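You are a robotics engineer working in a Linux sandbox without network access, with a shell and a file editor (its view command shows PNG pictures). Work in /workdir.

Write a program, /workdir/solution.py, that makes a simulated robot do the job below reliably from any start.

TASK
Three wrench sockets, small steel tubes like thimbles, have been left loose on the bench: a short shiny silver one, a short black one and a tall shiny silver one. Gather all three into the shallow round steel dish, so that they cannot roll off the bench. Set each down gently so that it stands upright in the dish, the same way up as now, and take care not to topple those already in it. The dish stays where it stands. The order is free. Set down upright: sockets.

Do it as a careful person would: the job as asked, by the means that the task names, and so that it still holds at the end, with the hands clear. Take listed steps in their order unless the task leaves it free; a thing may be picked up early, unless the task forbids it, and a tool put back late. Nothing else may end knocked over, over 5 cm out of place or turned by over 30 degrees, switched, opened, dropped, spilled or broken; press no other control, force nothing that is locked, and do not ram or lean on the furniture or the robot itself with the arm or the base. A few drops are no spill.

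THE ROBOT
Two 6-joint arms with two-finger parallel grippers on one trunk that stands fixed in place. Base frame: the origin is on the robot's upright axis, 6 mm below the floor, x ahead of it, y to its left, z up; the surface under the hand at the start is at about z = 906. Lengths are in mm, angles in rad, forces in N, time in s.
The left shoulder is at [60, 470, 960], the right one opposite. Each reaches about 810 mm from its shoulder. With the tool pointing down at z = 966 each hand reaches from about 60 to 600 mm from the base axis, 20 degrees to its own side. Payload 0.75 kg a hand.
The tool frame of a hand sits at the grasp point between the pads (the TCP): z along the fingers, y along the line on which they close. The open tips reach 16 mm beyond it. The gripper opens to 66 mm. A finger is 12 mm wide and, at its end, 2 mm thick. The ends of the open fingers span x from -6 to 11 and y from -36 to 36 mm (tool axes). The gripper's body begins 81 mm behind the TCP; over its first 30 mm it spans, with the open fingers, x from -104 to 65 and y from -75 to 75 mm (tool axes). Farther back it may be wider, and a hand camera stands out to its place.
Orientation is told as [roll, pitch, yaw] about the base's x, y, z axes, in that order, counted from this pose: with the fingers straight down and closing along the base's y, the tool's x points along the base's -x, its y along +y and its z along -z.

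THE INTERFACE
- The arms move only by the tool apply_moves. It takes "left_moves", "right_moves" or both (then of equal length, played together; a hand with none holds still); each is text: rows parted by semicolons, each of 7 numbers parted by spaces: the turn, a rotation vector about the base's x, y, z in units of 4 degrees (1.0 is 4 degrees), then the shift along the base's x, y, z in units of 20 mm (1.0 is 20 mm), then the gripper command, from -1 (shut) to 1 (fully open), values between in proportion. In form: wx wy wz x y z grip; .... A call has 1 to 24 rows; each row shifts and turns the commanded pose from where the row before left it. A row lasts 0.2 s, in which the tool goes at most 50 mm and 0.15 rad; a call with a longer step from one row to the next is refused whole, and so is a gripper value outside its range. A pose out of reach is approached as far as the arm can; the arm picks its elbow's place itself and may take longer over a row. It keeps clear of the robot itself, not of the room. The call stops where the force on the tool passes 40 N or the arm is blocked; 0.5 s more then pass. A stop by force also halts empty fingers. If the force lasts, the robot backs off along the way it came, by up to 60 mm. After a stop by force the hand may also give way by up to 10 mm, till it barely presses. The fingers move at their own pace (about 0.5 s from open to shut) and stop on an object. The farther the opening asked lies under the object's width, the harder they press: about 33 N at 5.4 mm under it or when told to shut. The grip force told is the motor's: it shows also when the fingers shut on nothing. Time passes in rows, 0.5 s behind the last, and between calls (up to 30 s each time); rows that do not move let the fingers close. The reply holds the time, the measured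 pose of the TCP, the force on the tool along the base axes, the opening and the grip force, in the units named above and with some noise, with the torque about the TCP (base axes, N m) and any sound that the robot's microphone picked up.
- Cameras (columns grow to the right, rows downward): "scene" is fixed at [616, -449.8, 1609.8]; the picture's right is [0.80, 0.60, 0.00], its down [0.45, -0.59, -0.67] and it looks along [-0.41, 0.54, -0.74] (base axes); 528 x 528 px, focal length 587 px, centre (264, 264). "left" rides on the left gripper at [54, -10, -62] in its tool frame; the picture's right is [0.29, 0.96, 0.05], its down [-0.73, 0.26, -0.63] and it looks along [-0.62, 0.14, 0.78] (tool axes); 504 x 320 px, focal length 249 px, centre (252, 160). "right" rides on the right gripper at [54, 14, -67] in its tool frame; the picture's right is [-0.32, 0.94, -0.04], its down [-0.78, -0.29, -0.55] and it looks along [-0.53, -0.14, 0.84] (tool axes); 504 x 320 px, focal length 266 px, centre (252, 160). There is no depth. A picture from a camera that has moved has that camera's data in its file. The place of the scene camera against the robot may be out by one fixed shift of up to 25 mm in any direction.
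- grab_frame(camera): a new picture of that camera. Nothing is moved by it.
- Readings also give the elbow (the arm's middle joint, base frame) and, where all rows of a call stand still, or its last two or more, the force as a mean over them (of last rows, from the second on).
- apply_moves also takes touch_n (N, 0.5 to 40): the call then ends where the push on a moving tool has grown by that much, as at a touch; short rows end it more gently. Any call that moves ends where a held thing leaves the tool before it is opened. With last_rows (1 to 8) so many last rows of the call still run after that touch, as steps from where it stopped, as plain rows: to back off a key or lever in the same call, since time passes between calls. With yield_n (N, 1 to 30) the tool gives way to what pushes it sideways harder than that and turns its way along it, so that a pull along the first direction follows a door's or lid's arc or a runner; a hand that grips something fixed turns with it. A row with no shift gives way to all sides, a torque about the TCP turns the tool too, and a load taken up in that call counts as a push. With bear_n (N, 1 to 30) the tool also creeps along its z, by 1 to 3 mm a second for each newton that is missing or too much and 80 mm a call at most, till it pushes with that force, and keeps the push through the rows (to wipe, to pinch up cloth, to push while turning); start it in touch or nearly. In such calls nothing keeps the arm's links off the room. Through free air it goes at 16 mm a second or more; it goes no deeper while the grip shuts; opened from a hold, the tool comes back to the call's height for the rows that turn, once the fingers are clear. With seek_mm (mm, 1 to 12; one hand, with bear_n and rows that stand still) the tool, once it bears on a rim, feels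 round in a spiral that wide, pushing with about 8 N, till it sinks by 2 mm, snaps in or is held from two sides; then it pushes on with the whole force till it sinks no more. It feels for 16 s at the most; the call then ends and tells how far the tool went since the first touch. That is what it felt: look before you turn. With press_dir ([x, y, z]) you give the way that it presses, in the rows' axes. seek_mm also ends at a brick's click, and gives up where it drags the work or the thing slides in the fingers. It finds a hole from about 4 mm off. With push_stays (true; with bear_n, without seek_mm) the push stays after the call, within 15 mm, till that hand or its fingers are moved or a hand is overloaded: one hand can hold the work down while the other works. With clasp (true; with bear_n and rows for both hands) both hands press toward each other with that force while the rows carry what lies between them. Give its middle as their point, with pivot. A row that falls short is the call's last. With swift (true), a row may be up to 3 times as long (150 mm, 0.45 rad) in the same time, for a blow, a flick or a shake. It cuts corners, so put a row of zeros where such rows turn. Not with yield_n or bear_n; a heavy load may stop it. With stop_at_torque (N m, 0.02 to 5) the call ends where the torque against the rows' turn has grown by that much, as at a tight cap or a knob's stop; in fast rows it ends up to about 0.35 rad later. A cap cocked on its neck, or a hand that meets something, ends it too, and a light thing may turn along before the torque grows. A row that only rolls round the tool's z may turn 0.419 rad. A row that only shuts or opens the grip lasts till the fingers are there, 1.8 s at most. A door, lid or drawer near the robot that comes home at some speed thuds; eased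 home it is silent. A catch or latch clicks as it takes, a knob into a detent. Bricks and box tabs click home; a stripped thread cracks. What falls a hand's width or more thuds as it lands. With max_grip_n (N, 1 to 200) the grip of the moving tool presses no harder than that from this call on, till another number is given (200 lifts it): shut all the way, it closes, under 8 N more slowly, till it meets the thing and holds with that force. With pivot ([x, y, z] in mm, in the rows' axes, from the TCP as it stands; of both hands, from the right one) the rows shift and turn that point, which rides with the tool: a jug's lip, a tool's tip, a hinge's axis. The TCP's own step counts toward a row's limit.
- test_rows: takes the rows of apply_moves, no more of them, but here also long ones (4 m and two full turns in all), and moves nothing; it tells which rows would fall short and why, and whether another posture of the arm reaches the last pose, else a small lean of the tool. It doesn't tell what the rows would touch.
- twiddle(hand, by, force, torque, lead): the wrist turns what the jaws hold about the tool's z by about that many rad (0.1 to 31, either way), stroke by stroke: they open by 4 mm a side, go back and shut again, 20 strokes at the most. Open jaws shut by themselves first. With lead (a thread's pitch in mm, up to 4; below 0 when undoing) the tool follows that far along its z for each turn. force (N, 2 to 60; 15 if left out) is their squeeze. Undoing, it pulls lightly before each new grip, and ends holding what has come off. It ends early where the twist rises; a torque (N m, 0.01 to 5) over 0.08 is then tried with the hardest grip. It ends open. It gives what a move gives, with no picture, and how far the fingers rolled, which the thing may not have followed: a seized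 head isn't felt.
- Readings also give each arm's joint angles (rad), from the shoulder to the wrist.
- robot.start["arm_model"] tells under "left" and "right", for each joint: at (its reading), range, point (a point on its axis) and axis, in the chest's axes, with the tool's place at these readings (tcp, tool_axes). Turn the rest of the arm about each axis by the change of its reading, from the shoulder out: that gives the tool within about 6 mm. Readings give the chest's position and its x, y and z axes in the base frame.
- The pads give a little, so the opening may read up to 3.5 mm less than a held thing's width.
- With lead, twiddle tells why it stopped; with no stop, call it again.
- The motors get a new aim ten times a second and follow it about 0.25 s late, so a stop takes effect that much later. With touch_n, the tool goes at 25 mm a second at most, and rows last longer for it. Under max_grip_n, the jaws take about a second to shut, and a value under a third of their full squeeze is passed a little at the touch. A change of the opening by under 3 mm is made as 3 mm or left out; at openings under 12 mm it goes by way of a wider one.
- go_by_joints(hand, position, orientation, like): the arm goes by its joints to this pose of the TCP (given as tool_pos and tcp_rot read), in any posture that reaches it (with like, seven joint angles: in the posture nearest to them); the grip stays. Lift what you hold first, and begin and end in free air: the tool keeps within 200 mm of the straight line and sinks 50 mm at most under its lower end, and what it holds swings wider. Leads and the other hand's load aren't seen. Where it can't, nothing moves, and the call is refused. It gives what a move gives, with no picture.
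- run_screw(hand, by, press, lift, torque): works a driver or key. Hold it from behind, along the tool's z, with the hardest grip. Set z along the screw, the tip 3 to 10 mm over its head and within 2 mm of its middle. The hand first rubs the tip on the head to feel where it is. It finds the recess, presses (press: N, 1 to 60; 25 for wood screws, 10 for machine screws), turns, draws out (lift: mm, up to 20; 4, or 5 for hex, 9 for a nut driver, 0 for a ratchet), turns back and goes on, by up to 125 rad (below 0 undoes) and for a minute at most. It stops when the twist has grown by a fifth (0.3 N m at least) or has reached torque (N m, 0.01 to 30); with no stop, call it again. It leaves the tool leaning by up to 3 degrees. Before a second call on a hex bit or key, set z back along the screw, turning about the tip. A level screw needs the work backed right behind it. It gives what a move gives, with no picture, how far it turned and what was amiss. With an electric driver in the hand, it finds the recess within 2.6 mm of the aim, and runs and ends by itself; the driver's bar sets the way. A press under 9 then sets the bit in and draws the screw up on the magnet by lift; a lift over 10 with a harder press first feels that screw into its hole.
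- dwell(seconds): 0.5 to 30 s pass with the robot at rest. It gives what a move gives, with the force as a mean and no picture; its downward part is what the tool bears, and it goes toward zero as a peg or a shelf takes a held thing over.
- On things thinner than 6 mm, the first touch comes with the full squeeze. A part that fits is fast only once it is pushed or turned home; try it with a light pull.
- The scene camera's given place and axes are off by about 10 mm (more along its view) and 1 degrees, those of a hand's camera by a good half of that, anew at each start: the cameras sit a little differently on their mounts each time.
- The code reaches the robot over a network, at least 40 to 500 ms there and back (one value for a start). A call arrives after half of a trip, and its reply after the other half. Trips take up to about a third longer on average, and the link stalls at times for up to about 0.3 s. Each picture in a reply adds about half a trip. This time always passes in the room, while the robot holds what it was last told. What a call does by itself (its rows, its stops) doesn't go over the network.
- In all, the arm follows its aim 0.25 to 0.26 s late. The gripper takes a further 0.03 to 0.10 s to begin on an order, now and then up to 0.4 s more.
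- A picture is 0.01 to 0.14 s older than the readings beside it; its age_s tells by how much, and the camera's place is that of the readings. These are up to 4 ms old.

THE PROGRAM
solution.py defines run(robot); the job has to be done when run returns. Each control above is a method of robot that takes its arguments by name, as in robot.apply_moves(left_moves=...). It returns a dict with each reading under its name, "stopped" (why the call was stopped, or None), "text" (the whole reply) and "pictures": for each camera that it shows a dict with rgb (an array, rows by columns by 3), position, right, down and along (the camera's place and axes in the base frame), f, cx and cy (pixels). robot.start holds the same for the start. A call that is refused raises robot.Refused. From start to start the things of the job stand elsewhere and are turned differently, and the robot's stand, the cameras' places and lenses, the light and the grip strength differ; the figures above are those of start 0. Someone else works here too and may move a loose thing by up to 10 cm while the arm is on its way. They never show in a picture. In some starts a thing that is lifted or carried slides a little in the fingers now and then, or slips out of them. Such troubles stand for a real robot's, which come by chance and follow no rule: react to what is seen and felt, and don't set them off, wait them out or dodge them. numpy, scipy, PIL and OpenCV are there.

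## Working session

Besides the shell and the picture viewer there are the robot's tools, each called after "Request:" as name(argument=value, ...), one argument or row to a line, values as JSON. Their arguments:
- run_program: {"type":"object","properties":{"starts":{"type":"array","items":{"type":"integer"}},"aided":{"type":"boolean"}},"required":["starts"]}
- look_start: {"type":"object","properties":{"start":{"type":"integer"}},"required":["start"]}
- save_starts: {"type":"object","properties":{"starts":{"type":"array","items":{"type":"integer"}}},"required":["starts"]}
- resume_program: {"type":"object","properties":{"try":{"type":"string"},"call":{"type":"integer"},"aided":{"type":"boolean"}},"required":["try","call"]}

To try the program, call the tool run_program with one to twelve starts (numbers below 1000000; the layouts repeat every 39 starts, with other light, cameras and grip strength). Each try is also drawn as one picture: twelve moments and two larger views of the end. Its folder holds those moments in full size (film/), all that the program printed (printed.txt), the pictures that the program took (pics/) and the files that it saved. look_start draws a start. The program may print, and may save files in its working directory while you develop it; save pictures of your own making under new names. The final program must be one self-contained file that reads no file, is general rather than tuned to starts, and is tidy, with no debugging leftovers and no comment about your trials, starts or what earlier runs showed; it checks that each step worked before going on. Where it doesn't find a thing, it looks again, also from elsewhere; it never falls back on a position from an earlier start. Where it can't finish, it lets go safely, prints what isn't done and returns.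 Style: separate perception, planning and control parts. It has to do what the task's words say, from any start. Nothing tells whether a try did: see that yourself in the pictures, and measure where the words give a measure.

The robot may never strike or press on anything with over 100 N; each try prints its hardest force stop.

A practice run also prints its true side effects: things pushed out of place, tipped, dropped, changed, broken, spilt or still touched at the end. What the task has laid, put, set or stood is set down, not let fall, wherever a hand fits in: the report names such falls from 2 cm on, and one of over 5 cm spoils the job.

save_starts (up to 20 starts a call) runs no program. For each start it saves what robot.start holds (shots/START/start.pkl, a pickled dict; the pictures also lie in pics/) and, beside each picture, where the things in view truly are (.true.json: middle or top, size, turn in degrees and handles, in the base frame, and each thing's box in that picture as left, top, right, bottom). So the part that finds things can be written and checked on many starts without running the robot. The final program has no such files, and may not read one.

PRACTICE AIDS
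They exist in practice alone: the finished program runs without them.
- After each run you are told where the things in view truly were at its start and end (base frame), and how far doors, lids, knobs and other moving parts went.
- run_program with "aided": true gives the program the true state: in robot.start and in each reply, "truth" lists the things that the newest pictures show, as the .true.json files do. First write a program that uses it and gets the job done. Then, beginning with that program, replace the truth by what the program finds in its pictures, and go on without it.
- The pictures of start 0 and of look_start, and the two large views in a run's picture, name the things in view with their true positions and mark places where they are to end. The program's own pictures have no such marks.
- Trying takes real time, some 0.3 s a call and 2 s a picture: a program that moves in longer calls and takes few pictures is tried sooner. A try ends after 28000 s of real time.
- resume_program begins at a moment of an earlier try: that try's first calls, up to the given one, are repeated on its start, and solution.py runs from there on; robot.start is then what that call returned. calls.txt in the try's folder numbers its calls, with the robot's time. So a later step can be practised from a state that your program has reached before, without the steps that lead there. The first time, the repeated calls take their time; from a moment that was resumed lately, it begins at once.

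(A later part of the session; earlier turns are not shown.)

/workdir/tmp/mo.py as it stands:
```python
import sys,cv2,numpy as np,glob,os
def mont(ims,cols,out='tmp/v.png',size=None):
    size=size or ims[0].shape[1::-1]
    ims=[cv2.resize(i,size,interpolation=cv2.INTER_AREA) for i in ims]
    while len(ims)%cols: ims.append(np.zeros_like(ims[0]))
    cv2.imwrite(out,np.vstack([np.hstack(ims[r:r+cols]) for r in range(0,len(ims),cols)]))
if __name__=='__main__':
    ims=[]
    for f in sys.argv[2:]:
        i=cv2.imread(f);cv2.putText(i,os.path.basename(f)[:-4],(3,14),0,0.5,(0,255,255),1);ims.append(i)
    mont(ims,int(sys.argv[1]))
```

```bash
cd /workdir && ls -la . src tmp runs && wc -l src/* && cat src/p0_head.py src/p0b_things.py src/p1_view.py
```

```text
.:
total 36
drwxr-xr-x  8 agent agent 4096 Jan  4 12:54 .
drwxr-xr-x 22 root  root  4096 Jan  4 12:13 ..
drwxr-xr-x  2 agent agent 4096 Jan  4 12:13 pics
drwxr-xr-x 13 agent agent 4096 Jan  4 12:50 runs
drwxr-xr-x 42 agent agent 4096 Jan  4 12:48 shots
-rw-r--r--  1 agent agent 3325 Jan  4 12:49 solution.py
drwxr-xr-x  2 agent agent 4096 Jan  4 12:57 src
drwxr-xr-x  3 agent agent 4096 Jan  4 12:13 start0
drwxr-xr-x  2 agent agent 4096 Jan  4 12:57 tmp

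runs:
total 52
drwxr-xr-x 13 agent agent 4096 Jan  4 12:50 .
drwxr-xr-x  8 agent agent 4096 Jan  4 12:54 ..
drwxr-xr-x  4 agent agent 4096 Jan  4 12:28 002_start0
drwxr-xr-x  4 agent agent 4096 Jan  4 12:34 003_start1
drwxr-xr-x  4 agent agent 4096 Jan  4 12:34 003_start15
drwxr-xr-x  4 agent agent 4096 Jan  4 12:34 003_start2
drwxr-xr-x  4 agent agent 4096 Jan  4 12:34 003_start9
drwxr-xr-x  4 agent agent 4096 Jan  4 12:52 005_start13
drwxr-xr-x  4 agent agent 4096 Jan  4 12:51 005_start14
drwxr-xr-x  4 agent agent 4096 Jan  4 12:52 005_start2
drwxr-xr-x  4 agent agent 4096 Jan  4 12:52 005_start4
drwxr-xr-x  4 agent agent 4096 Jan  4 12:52 005_start5
drwxr-xr-x  4 agent agent 4096 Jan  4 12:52 005_start7

src:
total 48
drwxr-xr-x 2 agent agent  4096 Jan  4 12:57 .
drwxr-xr-x 8 agent agent  4096 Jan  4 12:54 ..
-rw-r--r-- 1 agent agent  1345 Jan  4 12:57 p0_head.py
-rw-r--r-- 1 agent agent  2439 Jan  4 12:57 p0b_things.py
-rw-r--r-- 1 agent agent  7426 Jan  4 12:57 p1_view.py
-rw-r--r-- 1 agent agent  8824 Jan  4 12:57 p2_find.py
-rw-r--r-- 1 agent agent 12231 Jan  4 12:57 p4_plan.py

tmp:
total 14884
drwxr-xr-x 2 agent agent    4096 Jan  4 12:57 .
drwxr-xr-x 8 agent agent    4096 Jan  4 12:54 ..
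-rw-r--r-- 1 agent agent    1217 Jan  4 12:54 a.py
-rw-r--r-- 1 agent agent     949 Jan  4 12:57 data.py
-rw-r--r-- 1 agent agent    1004 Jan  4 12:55 ev.py
-rw-r--r-- 1 agent agent    1780 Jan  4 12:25 explib.py
-rw-r--r-- 1 agent agent     749 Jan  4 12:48 fing.py
-rw-r--r-- 1 agent agent    3180 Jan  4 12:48 fing2.py
-rw-r--r-- 1 agent agent 4411994 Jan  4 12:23 h.png
-rw-r--r-- 1 agent agent     975 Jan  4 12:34 kin.py
-rw-r--r-- 1 agent agent 4268587 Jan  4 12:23 m0.png
-rw-r--r-- 1 agent agent 4341415 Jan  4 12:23 m1.png
-rw-r--r-- 1 agent agent     538 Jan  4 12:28 mo.py
-rw-r--r-- 1 agent agent     309 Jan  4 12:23 mont.py
-rw-r--r-- 1 agent agent     966 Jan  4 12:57 pl.py
-rw-r--r-- 1 agent agent    1389 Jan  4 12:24 reach.py
-rw-r--r-- 1 agent agent     886 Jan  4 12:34 sysid.py
-rw-r--r-- 1 agent agent     842 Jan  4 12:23 tr.py
-rw-r--r-- 1 agent agent 1189997 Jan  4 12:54 v.png
-rw-r--r-- 1 agent agent  956043 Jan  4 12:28 z.png
   45 src/p0_head.py
   81 src/p0b_things.py
  149 src/p1_view.py
  185 src/p2_find.py
  256 src/p4_plan.py
  716 total
"""Gather three wrench sockets into the steel dish and leave them standing upright.

Lengths are in mm, angles in rad, forces in N; positions are in the base frame.
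"""

import functools
import itertools
from dataclasses import dataclass, field, replace

import cv2
import numpy as np
from scipy.spatial.transform import Rotation

UP = np.array([0.0, 0.0, 1.0])
TOOL_DOWN = np.diag([-1.0, 1.0, -1.0])
HANDS = ("left", "right")
FULL_OPENING = 66.0
ROUGH_BENCH_HEIGHT = 903.0
WORK_AREA = (220.0, -480.0, 720.0, 480.0)


def unit(v):
    return v / np.maximum(np.linalg.norm(v, axis=-1, keepdims=True), 1e-9)


def spokes(count):
    """Level unit vectors, evenly spread round the circle."""
    angles = np.arange(count) * 2 * np.pi / count
    return np.stack([np.cos(angles), np.sin(angles), 0 * angles], axis=-1)


def level_distance(a, b):
    return np.linalg.norm((a - b)[..., :2], axis=-1)


def tool_pose(reading, hand):
    turn = Rotation.from_euler("xyz", reading[hand + "_tcp_rot"]).as_matrix()
    return np.array(reading[hand + "_tool_pos"], float), turn @ TOOL_DOWN


def finger_section(opening, z):
    """Bounds (x_low, x_high, y_inner, y_outer) of the +y finger at the tool's z."""
    back = 16.0 - z
    return (-1.3 - 0.358 * back, 8.4 + 0.203 * back,
            opening / 2 + 0.098 * back, opening / 2 + 2.2 + 0.435 * back)


@dataclass(frozen=True)
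class Kind:
    """Nominal shape of a socket: a tube, open at the top, on a narrower foot."""
    name: str
    shiny: bool
    height: float
    radius: float
    bore: float
    foot: float


SHORT_SILVER = Kind("short silver socket", True, 34.3, 16.2, 11.15, 13.5)
BLACK = Kind("black socket", False, 34.7, 16.5, 12.2, 14.0)
TALL_SILVER = Kind("tall silver socket", True, 64.0, 18.2, 12.65, 15.5)
KINDS = (SHORT_SILVER, BLACK, TALL_SILVER)


@dataclass
class Socket:
    kind: Kind
    top: np.ndarray
    axis: np.ndarray = field(default_factory=UP.copy)
    score: float = 0.0

    @property
    def base(self):
        return self.top - self.kind.height * self.axis

    @property
    def middle(self):
        return (self.top + self.base) / 2

    @property
    def upright(self):
        return self.axis[2] > 0.9

    def hull(self):
        """Points on the socket's wall, from end to end."""
        out = Rotation.align_vectors([self.axis], [UP])[0].apply(spokes(12))
        return (np.linspace(self.base, self.top, 3)[:, None] + self.kind.radius * out).reshape(-1, 3)

    def distance(self, points):
        offset = points - self.middle
        along = offset @ self.axis
        across = np.sqrt(np.maximum((offset ** 2).sum(axis=-1) - along ** 2, 0)) - self.kind.radius
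        beyond = abs(along) - self.kind.height / 2
        return (np.hypot(np.maximum(across, 0), np.maximum(beyond, 0))
                + np.minimum(np.maximum(across, beyond), 0))


@dataclass
class Dish:
    """A flat floor of the given radius with a flared wall; base is its middle on the bench."""
    base: np.ndarray
    radius: float
    score: float = 0.0

    @property
    def floor(self):
        return self.base + 0.078 * self.radius * UP

    @property
    def rim(self):
        return self.base + 0.546 * self.radius * UP

    @property
    def rim_radius(self):
        return 1.275 * self.radius

    def distance(self, points):
        """From each point to the dish's wall."""
        out = level_distance(points, self.base) - self.radius
        up = points[..., 2] - self.floor[2]
        run, rise = self.rim_radius - self.radius, self.rim[2] - self.floor[2]
        share = np.clip((out * run + up * rise) / (run ** 2 + rise ** 2), 0, 1)
        return np.hypot(out - share * run, up - share * rise) - 3.0

    def covers(self, point):
        return level_distance(point, self.base) < self.radius


def camera_pose(picture):
    axes = np.stack([picture[name] for name in ("right", "down", "along")], axis=1)
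    return np.array(picture["position"], float), axes


class View:
    """A picture, as log brightness, with the pose of its camera."""

    def __init__(self, picture, position, axes):
        self.position, self.axes = position, axes
        self.focal = picture["f"]
        self.middle = np.array([picture["cx"], picture["cy"]]) - 0.5
        self.rgb = picture["rgb"]
        grey = np.asarray(picture["rgb"], np.float32).mean(axis=2)
        self.tone = np.log(cv2.GaussianBlur(grey, (0, 0), 0.6) + 12.0)

    def project(self, points):
        local = (points - self.position) @ self.axes
        return self.focal * local[..., :2] / np.maximum(local[..., 2:], 1.0) + self.middle

    def at_pixels(self, pixels):
        """The tone at these pixels; NaN outside the picture and where it is hidden."""
        count = pixels.size // 2
        flat = np.zeros((count // 512 + 1, 512, 2), np.float32)
        flat.reshape(-1, 2)[:count] = pixels.reshape(-1, 2)
        tones = cv2.remap(self.tone, flat, None, cv2.INTER_LINEAR, borderValue=np.nan)
        return tones.ravel()[:count].reshape(pixels.shape[:-1])

    def at(self, points):
        return self.at_pixels(self.project(points))

    def pixel_size(self, point):
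        return (point - self.position) @ self.axes[:, 2] / self.focal

    def slide_to(self, point, z):
        """The point at height z on the line of sight through the given one."""
        ray = point - self.position
        return self.position + ray * (z - self.position[2]) / ray[2]

    def hide(self, corners, margin=3):
        """Blank what the convex body with these corners covers."""
        hull = cv2.convexHull(np.round(self.project(corners)).astype(np.int32))
        mask = np.zeros(self.tone.shape, np.uint8)
        cv2.fillConvexPoly(mask, hull, 1)
        cv2.polylines(mask, [hull], True, 1, 2 * margin)
        self.tone = np.where(mask, np.float32(np.nan), self.tone)

    def edges(self, points, tangents):
        """Pixels and pixel normals of an outline given by points and tangents."""
        pixels = self.project(points)
        along = unit(self.project(points + 0.1 * tangents) - pixels)
        return pixels, np.stack([-along[..., 1], along[..., 0]], axis=-1)


def fit_outline(view, outline, guess, spread, reaches, polarity=1.0, contrast=0.12):
    """Adjust parameters until outline(parameters) -> (pixels, normals) lies on edges.

    Polarity is +1 where the tone rises along the normal, -1 where it falls and 0 for
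    either. Spread is how far each parameter is expected to be off, and reaches are the
    search widths in pixels, pass by pass. Gives the parameters and, for each outline
    point, 1 if it lies on an edge, 0 if not and NaN if it is hidden.
    """
    guess, spread = np.array(guess, float), np.array(spread, float)
    polarity = np.reshape(polarity, (-1, 1))
    scaled = np.zeros(len(guess))
    for reach in reaches:
        pixels, normals = outline(guess + scaled * spread)
        offsets = np.arange(-reach, reach + 0.01, 0.25)
        lines = pixels[:, None] + offsets[:, None] * normals[:, None]
        rise = (np.exp(view.at_pixels(lines + normals[:, None]) / 2)
                - np.exp(view.at_pixels(lines - normals[:, None]) / 2)) / 5
        rise = np.where(polarity == 0, np.abs(rise), polarity * rise)
        visible = np.isfinite(rise[:, len(offsets) // 2])
        rise = np.nan_to_num(rise) * (1 - 0.4 * (offsets / reach) ** 2)
        wanted = offsets[rise.argmax(axis=1)]
        found = rise.max(axis=1) > contrast
        slopes = np.stack([((outline(guess + (scaled + 0.01 * e) * spread)[0] - pixels)
                            * normals).sum(axis=1) / 0.01 for e in np.eye(len(guess))], axis=1)
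        step = np.zeros(len(guess))
        for tolerance in np.geomspace(reach, max(reach / 5, 0.6), 4):
            weighted = slopes.T * found / (1 + ((wanted - slopes @ step) / tolerance) ** 2)
            step = np.linalg.solve(weighted @ slopes + np.eye(len(guess)),
                                   weighted @ wanted - scaled)
        scaled += step
    on_edge = found & (np.abs(wanted - slopes @ step) < 1.5)
    return guess + scaled * spread, np.where(visible, on_edge, np.nan)


def finger_outline(opening):
    """Points and tangents of the fingers' outline as a hand camera sees it (tool frame)."""
    low, high, inner, outer = finger_section(opening, 16)
    low_back, high_back, inner_back, outer_back = finger_section(opening, -20)
    lines = [((high_back, outer_back, -20), (high, outer, 16), 14),
             ((high, inner, 16), (low, inner, 16), 8),
             ((low, inner, 16), (low_back, inner_back, -20), 14)]
    points, tangents = [], []
    for side, (start, end, count) in itertools.product((-1, 1), lines):
        start, end = np.array([start, end]) * [1, side, 1]
        points.append(start + np.linspace(0.12, 0.88, count)[:, None] * (end - start))
        tangents.append(np.tile(side * unit(end - start), (count, 1)))
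    return np.concatenate(points), np.concatenate(tangents)


class HandCamera:
    """A hand's camera, with its pose on the tool measured from the fingers that it sees."""

    def __init__(self, picture, tcp, tool):
        position, axes = camera_pose(picture)
        self.told_position, self.told_axes = (position - tcp) @ tool, tool.T @ axes
        self.position, self.axes, self.quality = self.told_position, self.told_axes, 0.0

    def calibrate(self, picture, opening):
        view = View(picture, self.told_position, self.told_axes)
        points, tangents = finger_outline(opening)

        def outline(error):
            view.position = self.told_position + self.told_axes @ error[:3]
            view.axes = self.told_axes @ Rotation.from_rotvec(error[3:]).as_matrix()
            return view.edges(points, tangents)

        normals = outline(np.zeros(6))[1]
        shifts = np.mgrid[-15:15.1:1.5, -15:15.1:1.5, -27:27.1:3].reshape(3, -1).T
        pixels = view.project(points - (shifts @ self.told_axes.T)[:, None])
        rise = view.at_pixels(pixels + 4 * normals) - view.at_pixels(pixels - 4 * normals)
        best = shifts[np.clip(np.nan_to_num(rise), -0.6, 0.6).mean(axis=1).argmax()]
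        error, on_edge = fit_outline(view, outline, [*best, 0, 0, 0],
                                     [4, 4, 6, 0.006, 0.006, 0.008], (9, 6, 3, 3))
        quality = np.nan_to_num(on_edge).mean()
        if quality > self.quality:
            outline(error)
            self.position, self.axes, self.quality = view.position, view.axes, quality

    def read_tool_pose(self, picture):
        """The tool's pose as the motors read it when the picture was taken."""
        position, axes = camera_pose(picture)
        tool = axes @ self.told_axes.T
        return position - tool @ self.told_position, tool

    def view(self, picture, tcp, tool, opening):
        """The picture as taken from this tool pose, with the fingers blanked."""
        view = View(picture, tcp + tool @ self.position, tool @ self.axes)
        for side in (-1, 1):
            corners = [(x, side * y, z) for z in (16, -55)
                       for x in finger_section(opening, z)[:2]
                       for y in finger_section(opening, z)[2:]]
            view.hide(tcp + np.array(corners) @ tool.T, margin=2)
        return view
```

```bash
cd /workdir && cat src/p2_find.py src/p4_plan.py
```

```text
def grid(area, z, cell):
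    """Points at height z that cover the area (x_low, y_low, x_high, y_high)."""
    xy = np.mgrid[area[0]:area[2]:cell, area[1]:area[3]:cell].reshape(2, -1).T
    return np.column_stack([xy, np.full(len(xy), z)])


def around(point, reach):
    return point[0] - reach, point[1] - reach, point[0] + reach, point[1] + reach


def peaks(points, scores, apart, count):
    """Indices of the best scoring points that lie apart from each other."""
    order, chosen = np.argsort(-scores), []
    while len(order) and len(chosen) < count:
        chosen.append(order[0])
        order = order[np.linalg.norm(points[order] - points[order[0]], axis=1) > apart]
    return chosen


def support(contrast, full, hidden=0.35):
    """Mean over the last axis of how far each contrast reaches the full one."""
    return np.nan_to_num(np.clip(contrast / full, -0.5, 1.0), nan=hidden).mean(axis=-1)


def middle_tone(tones, share=0.5):
    """The quantile of the visible tones along the last axis; NaN if there are none."""
    rank = (np.isfinite(tones).sum(axis=-1, keepdims=True) - 1) * share
    return np.take_along_axis(np.sort(tones), np.round(rank).astype(int), axis=-1)


def standing_scores(view, kind, tops):
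    """How much the picture looks like an upright socket with its top at each point."""
    out = spokes(16)
    tops = tops[:, None]
    rim = view.at(tops + (kind.bore + 1.8) * out)
    bore = view.at(tops + (kind.bore - 2.0) * out)
    core = view.at(tops + 0.4 * kind.bore * out)
    facing = ((view.position - tops) * out).sum(axis=-1, keepdims=True) > 2 * kind.radius
    border = tops + np.where(facing, kind.foot * out - kind.height * UP, kind.radius * out)
    outside = view.at(border + 4.0 * out)
    if kind.shiny:
        beside = view.at(tops + (kind.radius + 2.5) * out)
        chamfer = view.at(tops + (kind.radius - 0.5) * out)
        dull = np.nan_to_num(middle_tone(outside) - middle_tone(rim, 0.75))[:, 0]
        return (0.7 * support(rim - np.maximum(bore, core), 1.2)
                + 0.3 * support(np.maximum(abs(rim - beside), abs(rim - chamfer)), 0.35)
                - np.clip(dull - 0.2, 0.0, 0.5))
    bench = middle_tone(outside, 0.7)
    wall = view.at((border + tops) / 2)
    outline = support(outside - view.at(border - 2.5 * out), 0.7)
    dark = support(bench - np.maximum(np.maximum(rim, core), wall), 0.5)
    hollow = support(rim - bore, 0.4)
    return 0.6 * np.minimum(outline, dark) + 0.4 * np.minimum(hollow, dark)


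def fit_mouth(view, socket, depth_spread):
    """Refine where a socket's top is from the edge of its bore."""
    kind = socket.kind
    turn = Rotation.align_vectors([socket.axis], [UP])[0]
    out = turn.apply(spokes(56))
    tangents = np.cross(socket.axis, out)
    sight = unit(socket.top - view.position)
    steps = np.stack([out[0], tangents[0], sight])
    reach = float(np.clip(2.0 / view.pixel_size(socket.top), 1.5, 6.0))
    shift, on_edge = fit_outline(
        view, lambda s: view.edges(socket.top + s @ steps + kind.bore * out, tangents),
        [0, 0, 0], [3, 3, depth_spread], (reach, 0.6 * reach + 0.5, 2),
        contrast=0.25 if kind.shiny else 0.05)
    return replace(socket, top=socket.top + shift @ steps), np.nan_to_num(on_edge).mean()


def tallness(view, top):
    """Above 0 if a socket's wall goes on below a short one's foot, below 0 if it ends there."""
    toward = unit((view.position - top) * [1, 1, 0])
    across = np.cross(UP, toward)
    depths = np.linspace(SHORT_SILVER.height + 9, TALL_SILVER.height - 3, 8)
    front = top + 12 * toward - depths[:, None, None] * UP
    if unit(view.position - top)[2] > 0.96:
        return 0.0
    wall = view.at(front + np.linspace(-9, 9, 7)[:, None] * across)
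    left, right = (middle_tone(view.at(front + side * np.array([[22], [25], [28]]) * across))
                   for side in (-1, 1))
    busy = np.fmin(abs(wall - left), abs(wall - right)).ravel()
    steps = abs(np.diff(wall, axis=1)).ravel()
    return float(support(busy, 0.8, 0.55) + support(steps, 0.3, 0.55) - 1.1)


def standing_candidates(view, kind, area, ground=0.0):
    """Scored upright sockets of this kind in the area."""
    tops = grid(area, ground + kind.height, 1.5)
    tops = tops[np.isfinite(view.at(tops))]
    halo = view.at(tops[:, None] + (kind.bore + 1.8 if kind.shiny else kind.radius + 4) * spokes(6))
    tops = tops[(halo - view.at(tops)[:, None] > 0.4).sum(axis=1) >= 2]
    found = []
    for index in peaks(tops, standing_scores(view, kind, tops), 20, 3):
        socket, seen = fit_mouth(view, Socket(kind, tops[index]), 15)
        socket.score = (standing_scores(view, kind, socket.top[None])[0] * min(1, seen / 0.75)
                        - 0.1 * ((socket.base[2] - ground) / 22) ** 2)
        if kind.shiny:
            agreement = tallness(view, socket.top) * (1 if kind is TALL_SILVER else -1)
            socket.score += 0.5 * np.clip(agreement, -0.6, 0.0)
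        found.append(socket)
    return [socket for socket in found if socket.score > 0.6]


def find_standing(view, area=WORK_AREA, kinds=KINDS):
    """The most likely upright socket of each kind, with no mouth given to two kinds."""
    def distinct(a, b):
        return np.linalg.norm(view.slide_to(a.top, b.top[2]) - b.top) > 1.4 * b.kind.radius

    choices = [standing_candidates(view, kind, area) + [None] for kind in kinds]
    groups = [[s for s in group if s] for group in itertools.product(*choices)]
    groups = [g for g in groups if all(distinct(a, b) for a, b in itertools.combinations(g, 2))]
    best = max(groups, key=lambda group: sum(socket.score - 0.7 for socket in group))
    return {socket.kind: socket for socket in best}


def track_standing(view, socket, reach):
    """The upright socket seen again within reach of where it was, or None."""
    found = standing_candidates(view, socket.kind, around(socket.top, reach), socket.base[2])
    return max(found, key=lambda s: s.score, default=None)


def track_held(view, socket):
    """The socket between the fingers, found by its mouth, or None."""
    out = spokes(24)
    tops = socket.top + np.mgrid[-9:9.1, -9:9.1, -15:6.1:3].reshape(3, -1).T
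    rim, bore = (view.at(tops[:, None] + (socket.kind.bore + d) * out) for d in (1.2, -1.2))
    scores = support(rim - bore, 1.0 if socket.kind.shiny else 0.4)
    found, seen = fit_mouth(view, replace(socket, top=tops[scores.argmax()]), 4)
    return found if scores.max() > 0.5 and seen > 0.5 else None


def bareness(view, spots):
    """For each spot, how plain the bench looks round it: 1 is bare, NaN unseen."""
    rings = view.at(spots[:, None, None] + np.arange(4, 45, 5.0)[:, None] * spokes(16)[:, None])
    steps = abs(np.diff(rings)).reshape(len(spots), -1)
    return 1 - middle_tone(steps, 0.97)[:, 0]


def dish_outline(view, dish, count):
    """Pixels and normals of the floor's edge, then of the rim."""
    out = spokes(count)
    points = np.concatenate([dish.floor + dish.radius * out, dish.rim + dish.rim_radius * out])
    return view.edges(points, np.tile(np.cross(UP, out), (2, 1)))


def fit_dish(view, dish, slack=5.0, radius_spread=3.0):
    """Refine the place and size of the dish; its score is the share of its edges seen."""
    count = 72

    def moved(change):
        return Dish(dish.base + [change[0], change[1], 0], dish.radius + change[2])

    def outline(change):
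        pixels, normals = dish_outline(view, moved(change), count)
        pixels[count:] += change[3:5] + change[5] * normals[count:]
        return pixels, normals

    pixel = view.pixel_size(dish.floor)
    reach = max(slack / pixel, 3.0)
    overhead = unit(view.position - dish.floor)[2] > 0.9
    change, on_edge = fit_outline(
        view, outline, np.zeros(6), [slack, slack, radius_spread, *[0.5 / pixel] * 3],
        (reach, 0.6 * reach, 3, 2), np.repeat([-1.0 * overhead, 0.0], count), contrast=0.08)
    return replace(moved(change), score=support(on_edge, 1.0, hidden=0.4))


def find_dish(view, area=WORK_AREA):
    out = spokes(20)
    bases = grid(area, 0.0, 4.0)
    bases = bases[np.isfinite(view.at(bases[:, None] + 50 * spokes(4))).sum(axis=1) >= 2]
    found = []
    for radius in (53.0, 57.0, 61.0):
        dish = Dish(bases[:, None], radius)
        scores = 0
        for middle, size in ((dish.floor, dish.radius), (dish.rim, dish.rim_radius)):
            step = view.at(middle + (size - 3) * out) - view.at(middle + (size + 3) * out)
            scores = scores + support(abs(step), 0.25)
        floor = view.at(dish.floor + 0.45 * radius * out[::2])
        scores = scores - support(abs(floor - np.roll(floor, 3, axis=1)), 0.5)
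        found += [fit_dish(view, Dish(bases[i], radius)) for i in peaks(bases, scores, 10, 3)]
    return max((d for d in found if d.score > 0.55), key=lambda d: d.score, default=None)


# ---------------------------------------------------------------------------- planning

LEANS = np.radians([16, 22, 28, 33, 38, 42])
TWISTS = np.radians(np.arange(165, 60, -10)) * np.array([[1], [-1]])
GRIP_DEPTH = 7.0
SLOT_SHARE = 0.54
SLOT_COUNT = 24
RELAY_COST = 6.0
TOO_COSTLY = 1000.0


@dataclass
class Pose:
    """A tool pose. Twist is the yaw counted from the arm's bearing, lean the pitch.

    With a twist near pi the fingers lean away from the shoulder, which lengthens the
    reach, and the hand's camera looks straight down.
    """
    position: np.ndarray
    twist: float
    lean: float
    roll: float = 0.0


@dataclass
class Transfer:
    """One pick and set-down by one hand; target is where the socket's base is to stand."""
    kind: Kind
    hand: str
    lean: float
    pick_twist: float
    place_twist: float
    target: np.ndarray
    into_dish: bool


def approach_opening(kind):
    return min(2 * kind.radius + 26, FULL_OPENING)


def release_opening(kind):
    return 2 * kind.radius + 11


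def gripper_points(opening):
    """Points (tool frame) and radii of balls that stand for the fingers and the hand's body."""
    balls = []
    for side, z in itertools.product((-1, 1), (16, 4, -8, -22, -38, -55)):
        low, high, inner, outer = finger_section(opening, max(z, -45))
        balls += [(x, side * y, z, 0) for x in (low, high) for y in (inner, outer)]
    balls += [(x, y, -96, 19) for x in (-20, 12) for y in (-60, -30, 0, 30, 60)]
    balls += [(x, y, z, 19) for x, z in ((-92, -109), (-64, -122), (-98, -128)) for y in (-10, 10)]
    balls += [(56, y, -72, 18) for y in (-14, 14)]
    balls = np.array(balls, float)
    return balls[:, :3], balls[:, 3]


class Kinematics:
    """Which tool poses an arm reaches with its elbow up."""

    def __init__(self, start, hand):
        model = start["arm_model"][hand]
        shoulder, elbow, wrist = np.array(model["point"])[[1, 3, 5]]
        self.shoulder = shoulder + start["chest position"] - ROUGH_BENCH_HEIGHT * UP
        self.upper = np.linalg.norm(elbow - shoulder)
        self.fore = np.linalg.norm(wrist - elbow)
        self.hand_length = np.linalg.norm(model["tcp"] - wrist)
        self.span = self.upper + self.fore - 10
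        self.twist_limit = model["range"][6][1] - 0.15

    def bearing(self, position):
        offset = position - self.shoulder
        return np.arctan2(offset[..., 1], offset[..., 0])

    def orientation(self, pose):
        angles = np.stack(np.broadcast_arrays(
            pose.roll, pose.lean, self.bearing(pose.position) + pose.twist), axis=-1)
        turns = Rotation.from_euler("xyz", angles.reshape(-1, 3)).as_matrix()
        return turns.reshape(*angles.shape, 3) @ TOOL_DOWN

    def reaches(self, pose):
        tool = self.orientation(pose)
        fingers, closing = tool[..., 2], tool[..., 1]
        wrist = pose.position - self.hand_length * fingers - self.shoulder
        length = np.linalg.norm(wrist, axis=-1, keepdims=True)
        bend = (self.fore ** 2 + length ** 2 - self.upper ** 2) / (2 * self.fore * length)
        slope = np.arccos(wrist[..., 2:] / length) + np.arccos(np.clip(bend, -1, 1))
        forearm = np.sin(slope) * unit(wrist * [1, 1, 0]) + np.cos(slope) * UP
        pitch = np.arccos(np.clip((forearm * fingers).sum(axis=-1), -1, 1))
        hinge = unit(np.cross(forearm, fingers))
        twist = np.arctan2((np.cross(closing, hinge) * fingers).sum(axis=-1),
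                           (hinge * closing).sum(axis=-1))
        return ((length[..., 0] < self.span) & (length[..., 0] > 200) & (abs(hinge[..., 2]) < 0.75)
                & (pitch > 0.4) & (pitch < 2.05) & (abs(twist) < self.twist_limit))

    def within_reach(self, pose):
        """The pose, drawn toward the shoulder as far as the arm's length demands."""
        for _ in range(3):
            wrist = pose.position - self.hand_length * self.orientation(pose)[:, 2] - self.shoulder
            excess = np.hypot(*wrist[:2]) - np.sqrt((self.span + 5) ** 2 - wrist[2] ** 2)
            pose = replace(pose, position=pose.position - max(excess, 0) * unit(wrist * [1, 1, 0]))
        return pose


def between(start, goal, shares):
    """The poses at these shares of the straight way from start to goal."""
    return Pose(start.position + shares[:, None] * (goal.position - start.position),
                *(a + shares * (b - a) for a, b in ((start.twist, goal.twist),
                                                    (start.lean, goal.lean),
                                                    (start.roll, goal.roll))))


def crowding(clearance, wanted=12.0):
    """The cost of passing a thing with this clearance."""
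    return np.maximum(wanted - clearance, 0) ** 2 / 10 + 40.0 * (clearance < 0)


class Grips:
    """All ways for a hand to hold an upright socket at some places, with their costs.

    Cost arrays are indexed by place, lean, side of the twist and twist.
    """

    def __init__(self, arm, kind, bases, opening, lift, dish):
        tcp = (bases + (kind.height - GRIP_DEPTH) * UP)[:, None, None, None]
        pose = Pose(tcp, TWISTS, LEANS[:, None, None])
        points, self.radii = gripper_points(opening)
        self.points = tcp[..., None, :] + points @ np.swapaxes(arm.orientation(pose), -1, -2)
        self.dish = dish
        self.known = {}
        outward = 8 * unit((tcp - arm.shoulder) * [1, 1, 0])
        reached = arm.reaches(pose) & arm.reaches(replace(pose, position=tcp + lift * UP))
        with_ease = arm.reaches(replace(pose, position=tcp + lift * UP + outward))
        body_height = (self.points[..., 2] - self.radii)[..., self.radii > 0].min(axis=-1)
        self.own_cost = (TOO_COSTLY * ~reached + 3.0 * ~with_ease
                         + ((np.degrees(pose.lean) - 26) / 10) ** 2
                         + ((np.degrees(abs(pose.twist)) - 155) / 50) ** 2
                         + crowding(body_height, 20) + crowding(self.clearance(dish)))

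    def clearance(self, thing):
        return (thing.distance(self.points) - self.radii).min(axis=-1)

    def cost(self, sockets, place=slice(None)):
        """The costs at one place or at all, with these other sockets about."""
        total = self.own_cost[place]
        for socket in sockets:
            key = (socket.kind, *socket.top)
                wanted = 12 if self.dish.covers(socket.middle) else 18
                self.known[key] = crowding(self.clearance(socket), wanted)
            total = total + self.known[key][place]
        return total


def best_grip(pick, place):
    """Cost, lean and both twists of the cheapest grip that serves a pick and a set-down."""
    total = pick.min(axis=-1) + place.min(axis=-1)
    lean, side = np.unravel_index(total.argmin(), total.shape)
    return (total[lean, side], LEANS[lean],
            TWISTS[side, pick[lean, side].argmin()], TWISTS[side, place[lean, side].argmin()])


class Planner:
    """Chooses the order, the places in the dish, the hands and the grips.

    A socket that no hand can bring all the way is first stood where both hands reach.
    """

    def __init__(self, arms, dish, sockets, spots):
        self.arms, self.dish, self.sockets, self.spots = arms, dish, sockets, spots
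        self.slots = dish.floor + SLOT_SHARE * dish.radius * spokes(SLOT_COUNT)
        self.grips = functools.cache(self.make_grips)
        self.relay = functools.cache(self.plan_relay)

    def make_grips(self, hand, kind, where):
        base = self.sockets[kind].base
        if where == "pick" and not self.dish.covers(base):
            return Grips(self.arms[hand], kind, base[None], approach_opening(kind), 25, self.dish)
        if where == "spots":
            return Grips(self.arms[hand], kind, self.spots, approach_opening(kind), 50, self.dish)
        bases = self.slots if where == "slots" else base[None]
        return Grips(self.arms[hand], kind, bases, release_opening(kind), 48, self.dish)

    def plan_relay(self, kind, taker, bystanders):
        """For each lean and side of the taker's grip, the cost and the transfer before it."""
        giver = HANDS[1 - HANDS.index(taker)]
        others = [self.sockets[other] for other in bystanders]
        pick = self.grips(giver, kind, "pick").cost(others, 0)
        give = self.grips(giver, kind, "spots").cost(others)
        take = self.grips(taker, kind, "spots").cost(others)
        giving = (pick.min(axis=-1) + give.min(axis=-1)).min(axis=(1, 2))
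        total = (giving + self.spot_cost(kind, others))[:, None, None] + take.min(axis=-1)
        return total.min(axis=0) + RELAY_COST, total.argmin(axis=0), giver, pick, give

    def spot_cost(self, kind, others):
        """Prefers roomy spots on the way to the dish and far from the bench's front edge."""
        room = np.min([thing.distance(self.spots + 30 * UP) for thing in [self.dish, *others]], 0)
        way = (level_distance(self.spots, self.sockets[kind].middle)
               + level_distance(self.spots, self.dish.base))
        return (crowding(room - kind.radius, 30) / 4 + way / 200
                + np.maximum(400 - self.spots[:, 0], 0) / 30)

    def delivery(self, kind, slot, bystanders, in_dish):
        """Cost and first transfer of the cheapest way to get a socket to a slot."""
        others = [self.sockets[other] for other in bystanders] + in_dish
        target = self.slots[slot]
        options = []
        for hand in HANDS:
            place = self.grips(hand, kind, "slots").cost(others, slot)
            cost, *grip = best_grip(self.grips(hand, kind, "pick").cost(others, 0), place)
            options.append((cost, Transfer(kind, hand, *grip, target, True)))
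            if len(self.spots) and cost > place.min() + RELAY_COST and place.min() < TOO_COSTLY:
                costs, spots, giver, pick, give = self.relay(kind, hand, bystanders)
                costs = costs + place.min(axis=-1)
                spot = spots.flat[costs.argmin()]
                grip = best_grip(pick, give[spot])[1:]
                options.append((costs.min(), Transfer(kind, giver, *grip, self.spots[spot], False)))
        cost, transfer = min(options, key=lambda option: option[0])
        gaps = [other.distance(target + 20 * UP) - kind.radius for other in in_dish]
        return cost + sum(2 * crowding(gap, 17) for gap in gaps), transfer

    def arrangements(self, count):
        """Sets of slots for this many sockets, each about a third of a turn from the next."""
        third = SLOT_COUNT // 3
        steps = [third] if count != 2 else [third - 1, third, third + 1]
        return {tuple((first + way * step * n) % SLOT_COUNT for n in range(count))
                for first in range(SLOT_COUNT) for way in (1, -1) for step in steps}

    def next_transfer(self, waiting):
        """Cost of the best way to bring in the waiting kinds, and the transfer it begins with."""
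        best = (np.inf, None)
        staying = [socket for kind, socket in self.sockets.items() if kind not in waiting]
        for order in itertools.permutations(waiting):
            for slots in self.arrangements(len(order)):
                in_dish, steps = list(staying), []
                for n, (kind, slot) in enumerate(zip(order, slots)):
                    steps.append(self.delivery(kind, slot, frozenset(order[n + 1:]), in_dish))
                    in_dish.append(Socket(kind, self.slots[slot] + kind.height * UP))
                cost = sum(step[0] for step in steps)
                if cost < best[0] and steps[0][0] < TOO_COSTLY:
                    best = (cost, steps[0][1])
        return best


def carry_height(arm, start, goal, load, opening, things):
    """The lowest TCP height at which hand and load (tool frame) pass over all things."""
    points, radii = gripper_points(opening)
    points, radii = np.concatenate([points, load]), np.concatenate([radii, np.zeros(len(load))])
    way = between(start, goal, np.linspace(0, 1, 40))
    swept = (way.position * [1, 1, 0])[:, None] + points @ np.swapaxes(arm.orientation(way), 1, 2)
    height = 25 - swept[..., 2].min()
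    while min((thing.distance(swept + height * UP) - radii).min() for thing in things) < 15:
        height += 3
    return height
```

```bash
cd /workdir && cat tmp/data.py tmp/pl.py tmp/explib.py; cat solution.py
```

```text
import pickle,glob,json,sys,os,time,numpy as np,cv2
sys.path.insert(0,'/workdir/tmp')
np.set_printoptions(linewidth=220,suppress=True,precision=2)
for f in sorted(glob.glob('/workdir/src/p*.py')): exec(compile(open(f).read(),f,'exec'))
from mo import mont
KK={'21':SHORT_SILVER,'22':BLACK,'24':TALL_SILVER}
def tr(things): 
    return {o['name'][:2]:o for o in things if 'socket' in o['name'] or o['name']=='parts dish'}
def starts():
    for i in sorted(int(os.path.basename(p)) for p in glob.glob('/workdir/shots/*')):
        yield i,pickle.load(open(f'/workdir/shots/{i}/start.pkl','rb')),tr(json.load(open(f'/workdir/shots/{i}/pics/000_scene.true.json'))['things'])
def show(v,tag=''):
    im=v.rgb[:,:,::-1].copy();im[np.isnan(v.tone),0]=120;cv2.putText(im,str(tag),(3,14),0,0.5,(0,255,255),1);return im
def dots(im,px,col=(0,0,255),r=1):
    for a in px.reshape(-1,2): cv2.circle(im,tuple(np.round(np.clip(a,-1e4,1e4)).astype(int)),r,col,-1)
from data import *
for i,st,T in starts():
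    if i>=39:break
    arms={h:Kinematics(st,h) for h in HANDS}
    dish=Dish(np.array([*T['pa']['centre'][:2],0.]),T['pa']['size'][0]*.383)
    S={K:Socket(K,np.array([*T[k]['centre'][:2],K.height])) for k,K in KK.items()}
    spots=grid((340,-160,541,161),0,20.);spots=spots[np.all([level_distance(spots,a.shoulder)<690 for a in arms.values()],0)]
    w=list(KINDS);s=f'{i:2d} ';t0=time.time()
    for n in range(8):
        if not w:break
        c,t=Planner(arms,dish,S,spots).next_transfer(w)
        if t is None: s+='NONE';break
        s+=f"{c:.0f}:{t.kind.name[:2]} {t.hand[0]} {np.degrees(t.lean):.0f} {np.degrees(t.pick_twist):.0f}>{np.degrees(t.place_twist):.0f} "+(f"a{np.degrees(np.arctan2(*(t.target-dish.base)[1::-1])):.0f}" if t.into_dish else str(t.target[:2]))+' | '
        S[t.kind]=Socket(t.kind,t.target+t.kind.height*UP)
        if t.into_dish:w.remove(t.kind)
    print(s,f'{time.time()-t0:.0f}s')
import numpy as np, pickle, time
from scipy.spatial.transform import Rotation as Ro
R0=np.diag([-1.,1,-1])
LOG=[]
def pose(r,h): return np.array(r[h+'_tool_pos']), Ro.from_euler('xyz',r[h+'_tcp_rot']).as_matrix()@R0
def ori(az,lean):
    # camera side (tool +x) towards az; fingers lean towards az by lean
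    return Ro.from_euler('z',az+np.pi).as_matrix()@Ro.from_euler('y',lean).as_matrix()@R0
class Arm:
    def __init__(s,robot,h):
        s.r=robot;s.h=h;s.last=robot.start;s.p,s.R=pose(s.last,h);s.g=1
    def rec(s,tag,r):
        LOG.append((tag,s.h,s.p.copy(),s.R.copy(),r))
        if s.h+'_tool_pos' in r:
            s.last=r;p,R=pose(r,s.h)
            print(f"{tag:12s} t={r['time_s']:.1f} p={np.round(p,1)} e={np.round(p-s.p,1)} er={np.round(np.degrees(Ro.from_matrix(R@s.R.T).as_rotvec()),1)} F={r[s.h+'_ft_force']} w={r[s.h+'_gripper_width']} g={r[s.h+'_grasp_force']} q={r[s.h+'_joint angles']} st={r['stopped']} pics={list(r.get('pictures') or [])}")
    def go(s,p=None,R=None,g=None,step=30,tag='go',still=0,**kw):
        p=s.p if p is None else np.array(p,float);R=s.R if R is None else R
        if g is not None:s.g=g
        d=p-s.p;w=Ro.from_matrix(R@s.R.T).as_rotvec()
        n=max(1,int(np.ceil(max(np.linalg.norm(d)/step,np.linalg.norm(w)/0.14))))
        rows=[list(np.degrees(w)/4/n)+list(d/20/n)+[s.g]]*n+[[0]*6+[s.g]]*still
        s.p,s.R=p,R
        for i in range(0,len(rows),24):
            r=s.r.apply_moves(**{s.h+'_moves':';'.join(' '.join(f'{x:.5f}' for x in row) for row in rows[i:i+24])},**kw)
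        s.rec(tag,r);return r
    def pic(s,cam=None,tag='pic'):
        r=s.r.grab_frame(camera=cam or s.h);s.rec(tag,r);return r
def truth(r): return {o['name'][:2]:o for o in r['truth']}
def save(): pickle.dump(LOG,open('log.pkl','wb'))
import numpy as np, pickle, time
from scipy.spatial.transform import Rotation as Ro
R0=np.diag([-1.,1,-1])
LOG=[]
def pose(r,h): return np.array(r[h+'_tool_pos']), Ro.from_euler('xyz',r[h+'_tcp_rot']).as_matrix()@R0
def ori(az,lean):
    # camera side (tool +x) towards az; fingers lean towards az by lean
    return Ro.from_euler('z',az+np.pi).as_matrix()@Ro.from_euler('y',lean).as_matrix()@R0
class Arm:
    def __init__(s,robot,h):
        s.r=robot;s.h=h;s.last=robot.start;s.p,s.R=pose(s.last,h);s.g=1
    def rec(s,tag,r):
        LOG.append((tag,s.h,s.p.copy(),s.R.copy(),r))
        if s.h+'_tool_pos' in r:
            s.last=r;p,R=pose(r,s.h)
            if VERB: print(f"{tag:12s} t={r['time_s']:.1f} p={np.round(p,1)} e={np.round(p-s.p,1)} er={np.round(np.degrees(Ro.from_matrix(R@s.R.T).as_rotvec()),1)} F={r[s.h+'_ft_force']} w={r[s.h+'_gripper_width']} g={r[s.h+'_grasp_force']} q={r[s.h+'_joint angles']} st={r['stopped']} pics={list(r.get('pictures') or [])}")
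    def go(s,p=None,R=None,g=None,step=30,tag='go',still=0,**kw):
        p=s.p if p is None else np.array(p,float);R=s.R if R is None else R
        if g is not None:s.g=g
        d=p-s.p;w=Ro.from_matrix(R@s.R.T).as_rotvec()
        n=max(1,int(np.ceil(max(np.linalg.norm(d)/step,np.linalg.norm(w)/0.14))))
        rows=[list(np.degrees(w)/4/n)+list(d/20/n)+[s.g]]*n+[[0]*6+[s.g]]*still
        s.p,s.R=p,R
        for i in range(0,len(rows),24):
            r=s.r.apply_moves(**{s.h+'_moves':';'.join(' '.join(f'{x:.5f}' for x in row) for row in rows[i:i+24])},**kw)
        s.rec(tag,r);return r
    def pic(s,cam=None,tag='pic'):
        r=s.r.grab_frame(camera=cam or s.h);s.rec(tag,r);return r
def truth(r): return {o['name'][:2]:o for o in r['truth']}
def save(): pickle.dump(LOG,open('log.pkl','wb'))
VERB=False
def run(robot):
  try:
    T=truth(robot.start);zt=T['22']['foot_top_z'][0]
    arms={h:Arm(robot,h) for h in ('left','right')}
    def at(h,r,a,z,dl,lean):
        sg=1 if h=='left' else -1
        a=-sg*np.radians(a);return [60+r*np.cos(a),470*sg+r*np.sin(a),z],ori(a-sg*np.radians(dl),np.radians(lean))
    def to(a,c,z,**kw):
        sg=1 if a.h=='left' else -1
        R=ori(np.arctan2(c[1]-470*sg,c[0]-60)-sg*np.radians(18),np.radians(30))
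        p,Rm=pose(a.last,a.h)
        a.go(a.p+np.array([c[0],c[1],z])-p,R@Rm.T@a.R,**kw)
    def pic(a,tag,cam=None):
        r=a.pic(cam,tag=tag);T.update(truth(r))
    for h,a in arms.items():
        a.rec('start',robot.start)
        a.go(*at(h,350,10,zt+220,90,0),tag='park')
        a.go(*at(h,380,10,zt+220,30,25),tag='park')
    for k in ['21','24','pa','22']:
        h='right' if k=='22' else 'left';a=arms[h];c=T[k]['centre'];top=T[k]['foot_top_z'][1]
        if k=='22': arms['left'].go(*at('left',380,10,zt+220,30,25),tag='park')
        to(a,c,zt+140,tag='over');pic(a,'v'+k)
        if k=='pa':
            to(a,c,zt+100,tag='over');pic(a,'v'+k);to(a,c,zt+140);continue
        for z in (70,35,15,-5):
            to(a,T[k]['centre'],top+z,tag='dn',step=15);pic(a,'v'+k)
        a.go(g=-1,tag='close');pic(a,'h'+k)
        print(k,a.last[h+'_gripper_width'],a.last[h+'_grasp_force'],np.array(T[k]['centre'])-a.last[h+'_tool_pos'],T[k]['tilt'],T[k]['foot_top_z'])
        a.go(g=1,tag='open')
        to(a,T[k]['centre'],zt+140,tag='up',step=15)
  finally: save()
```

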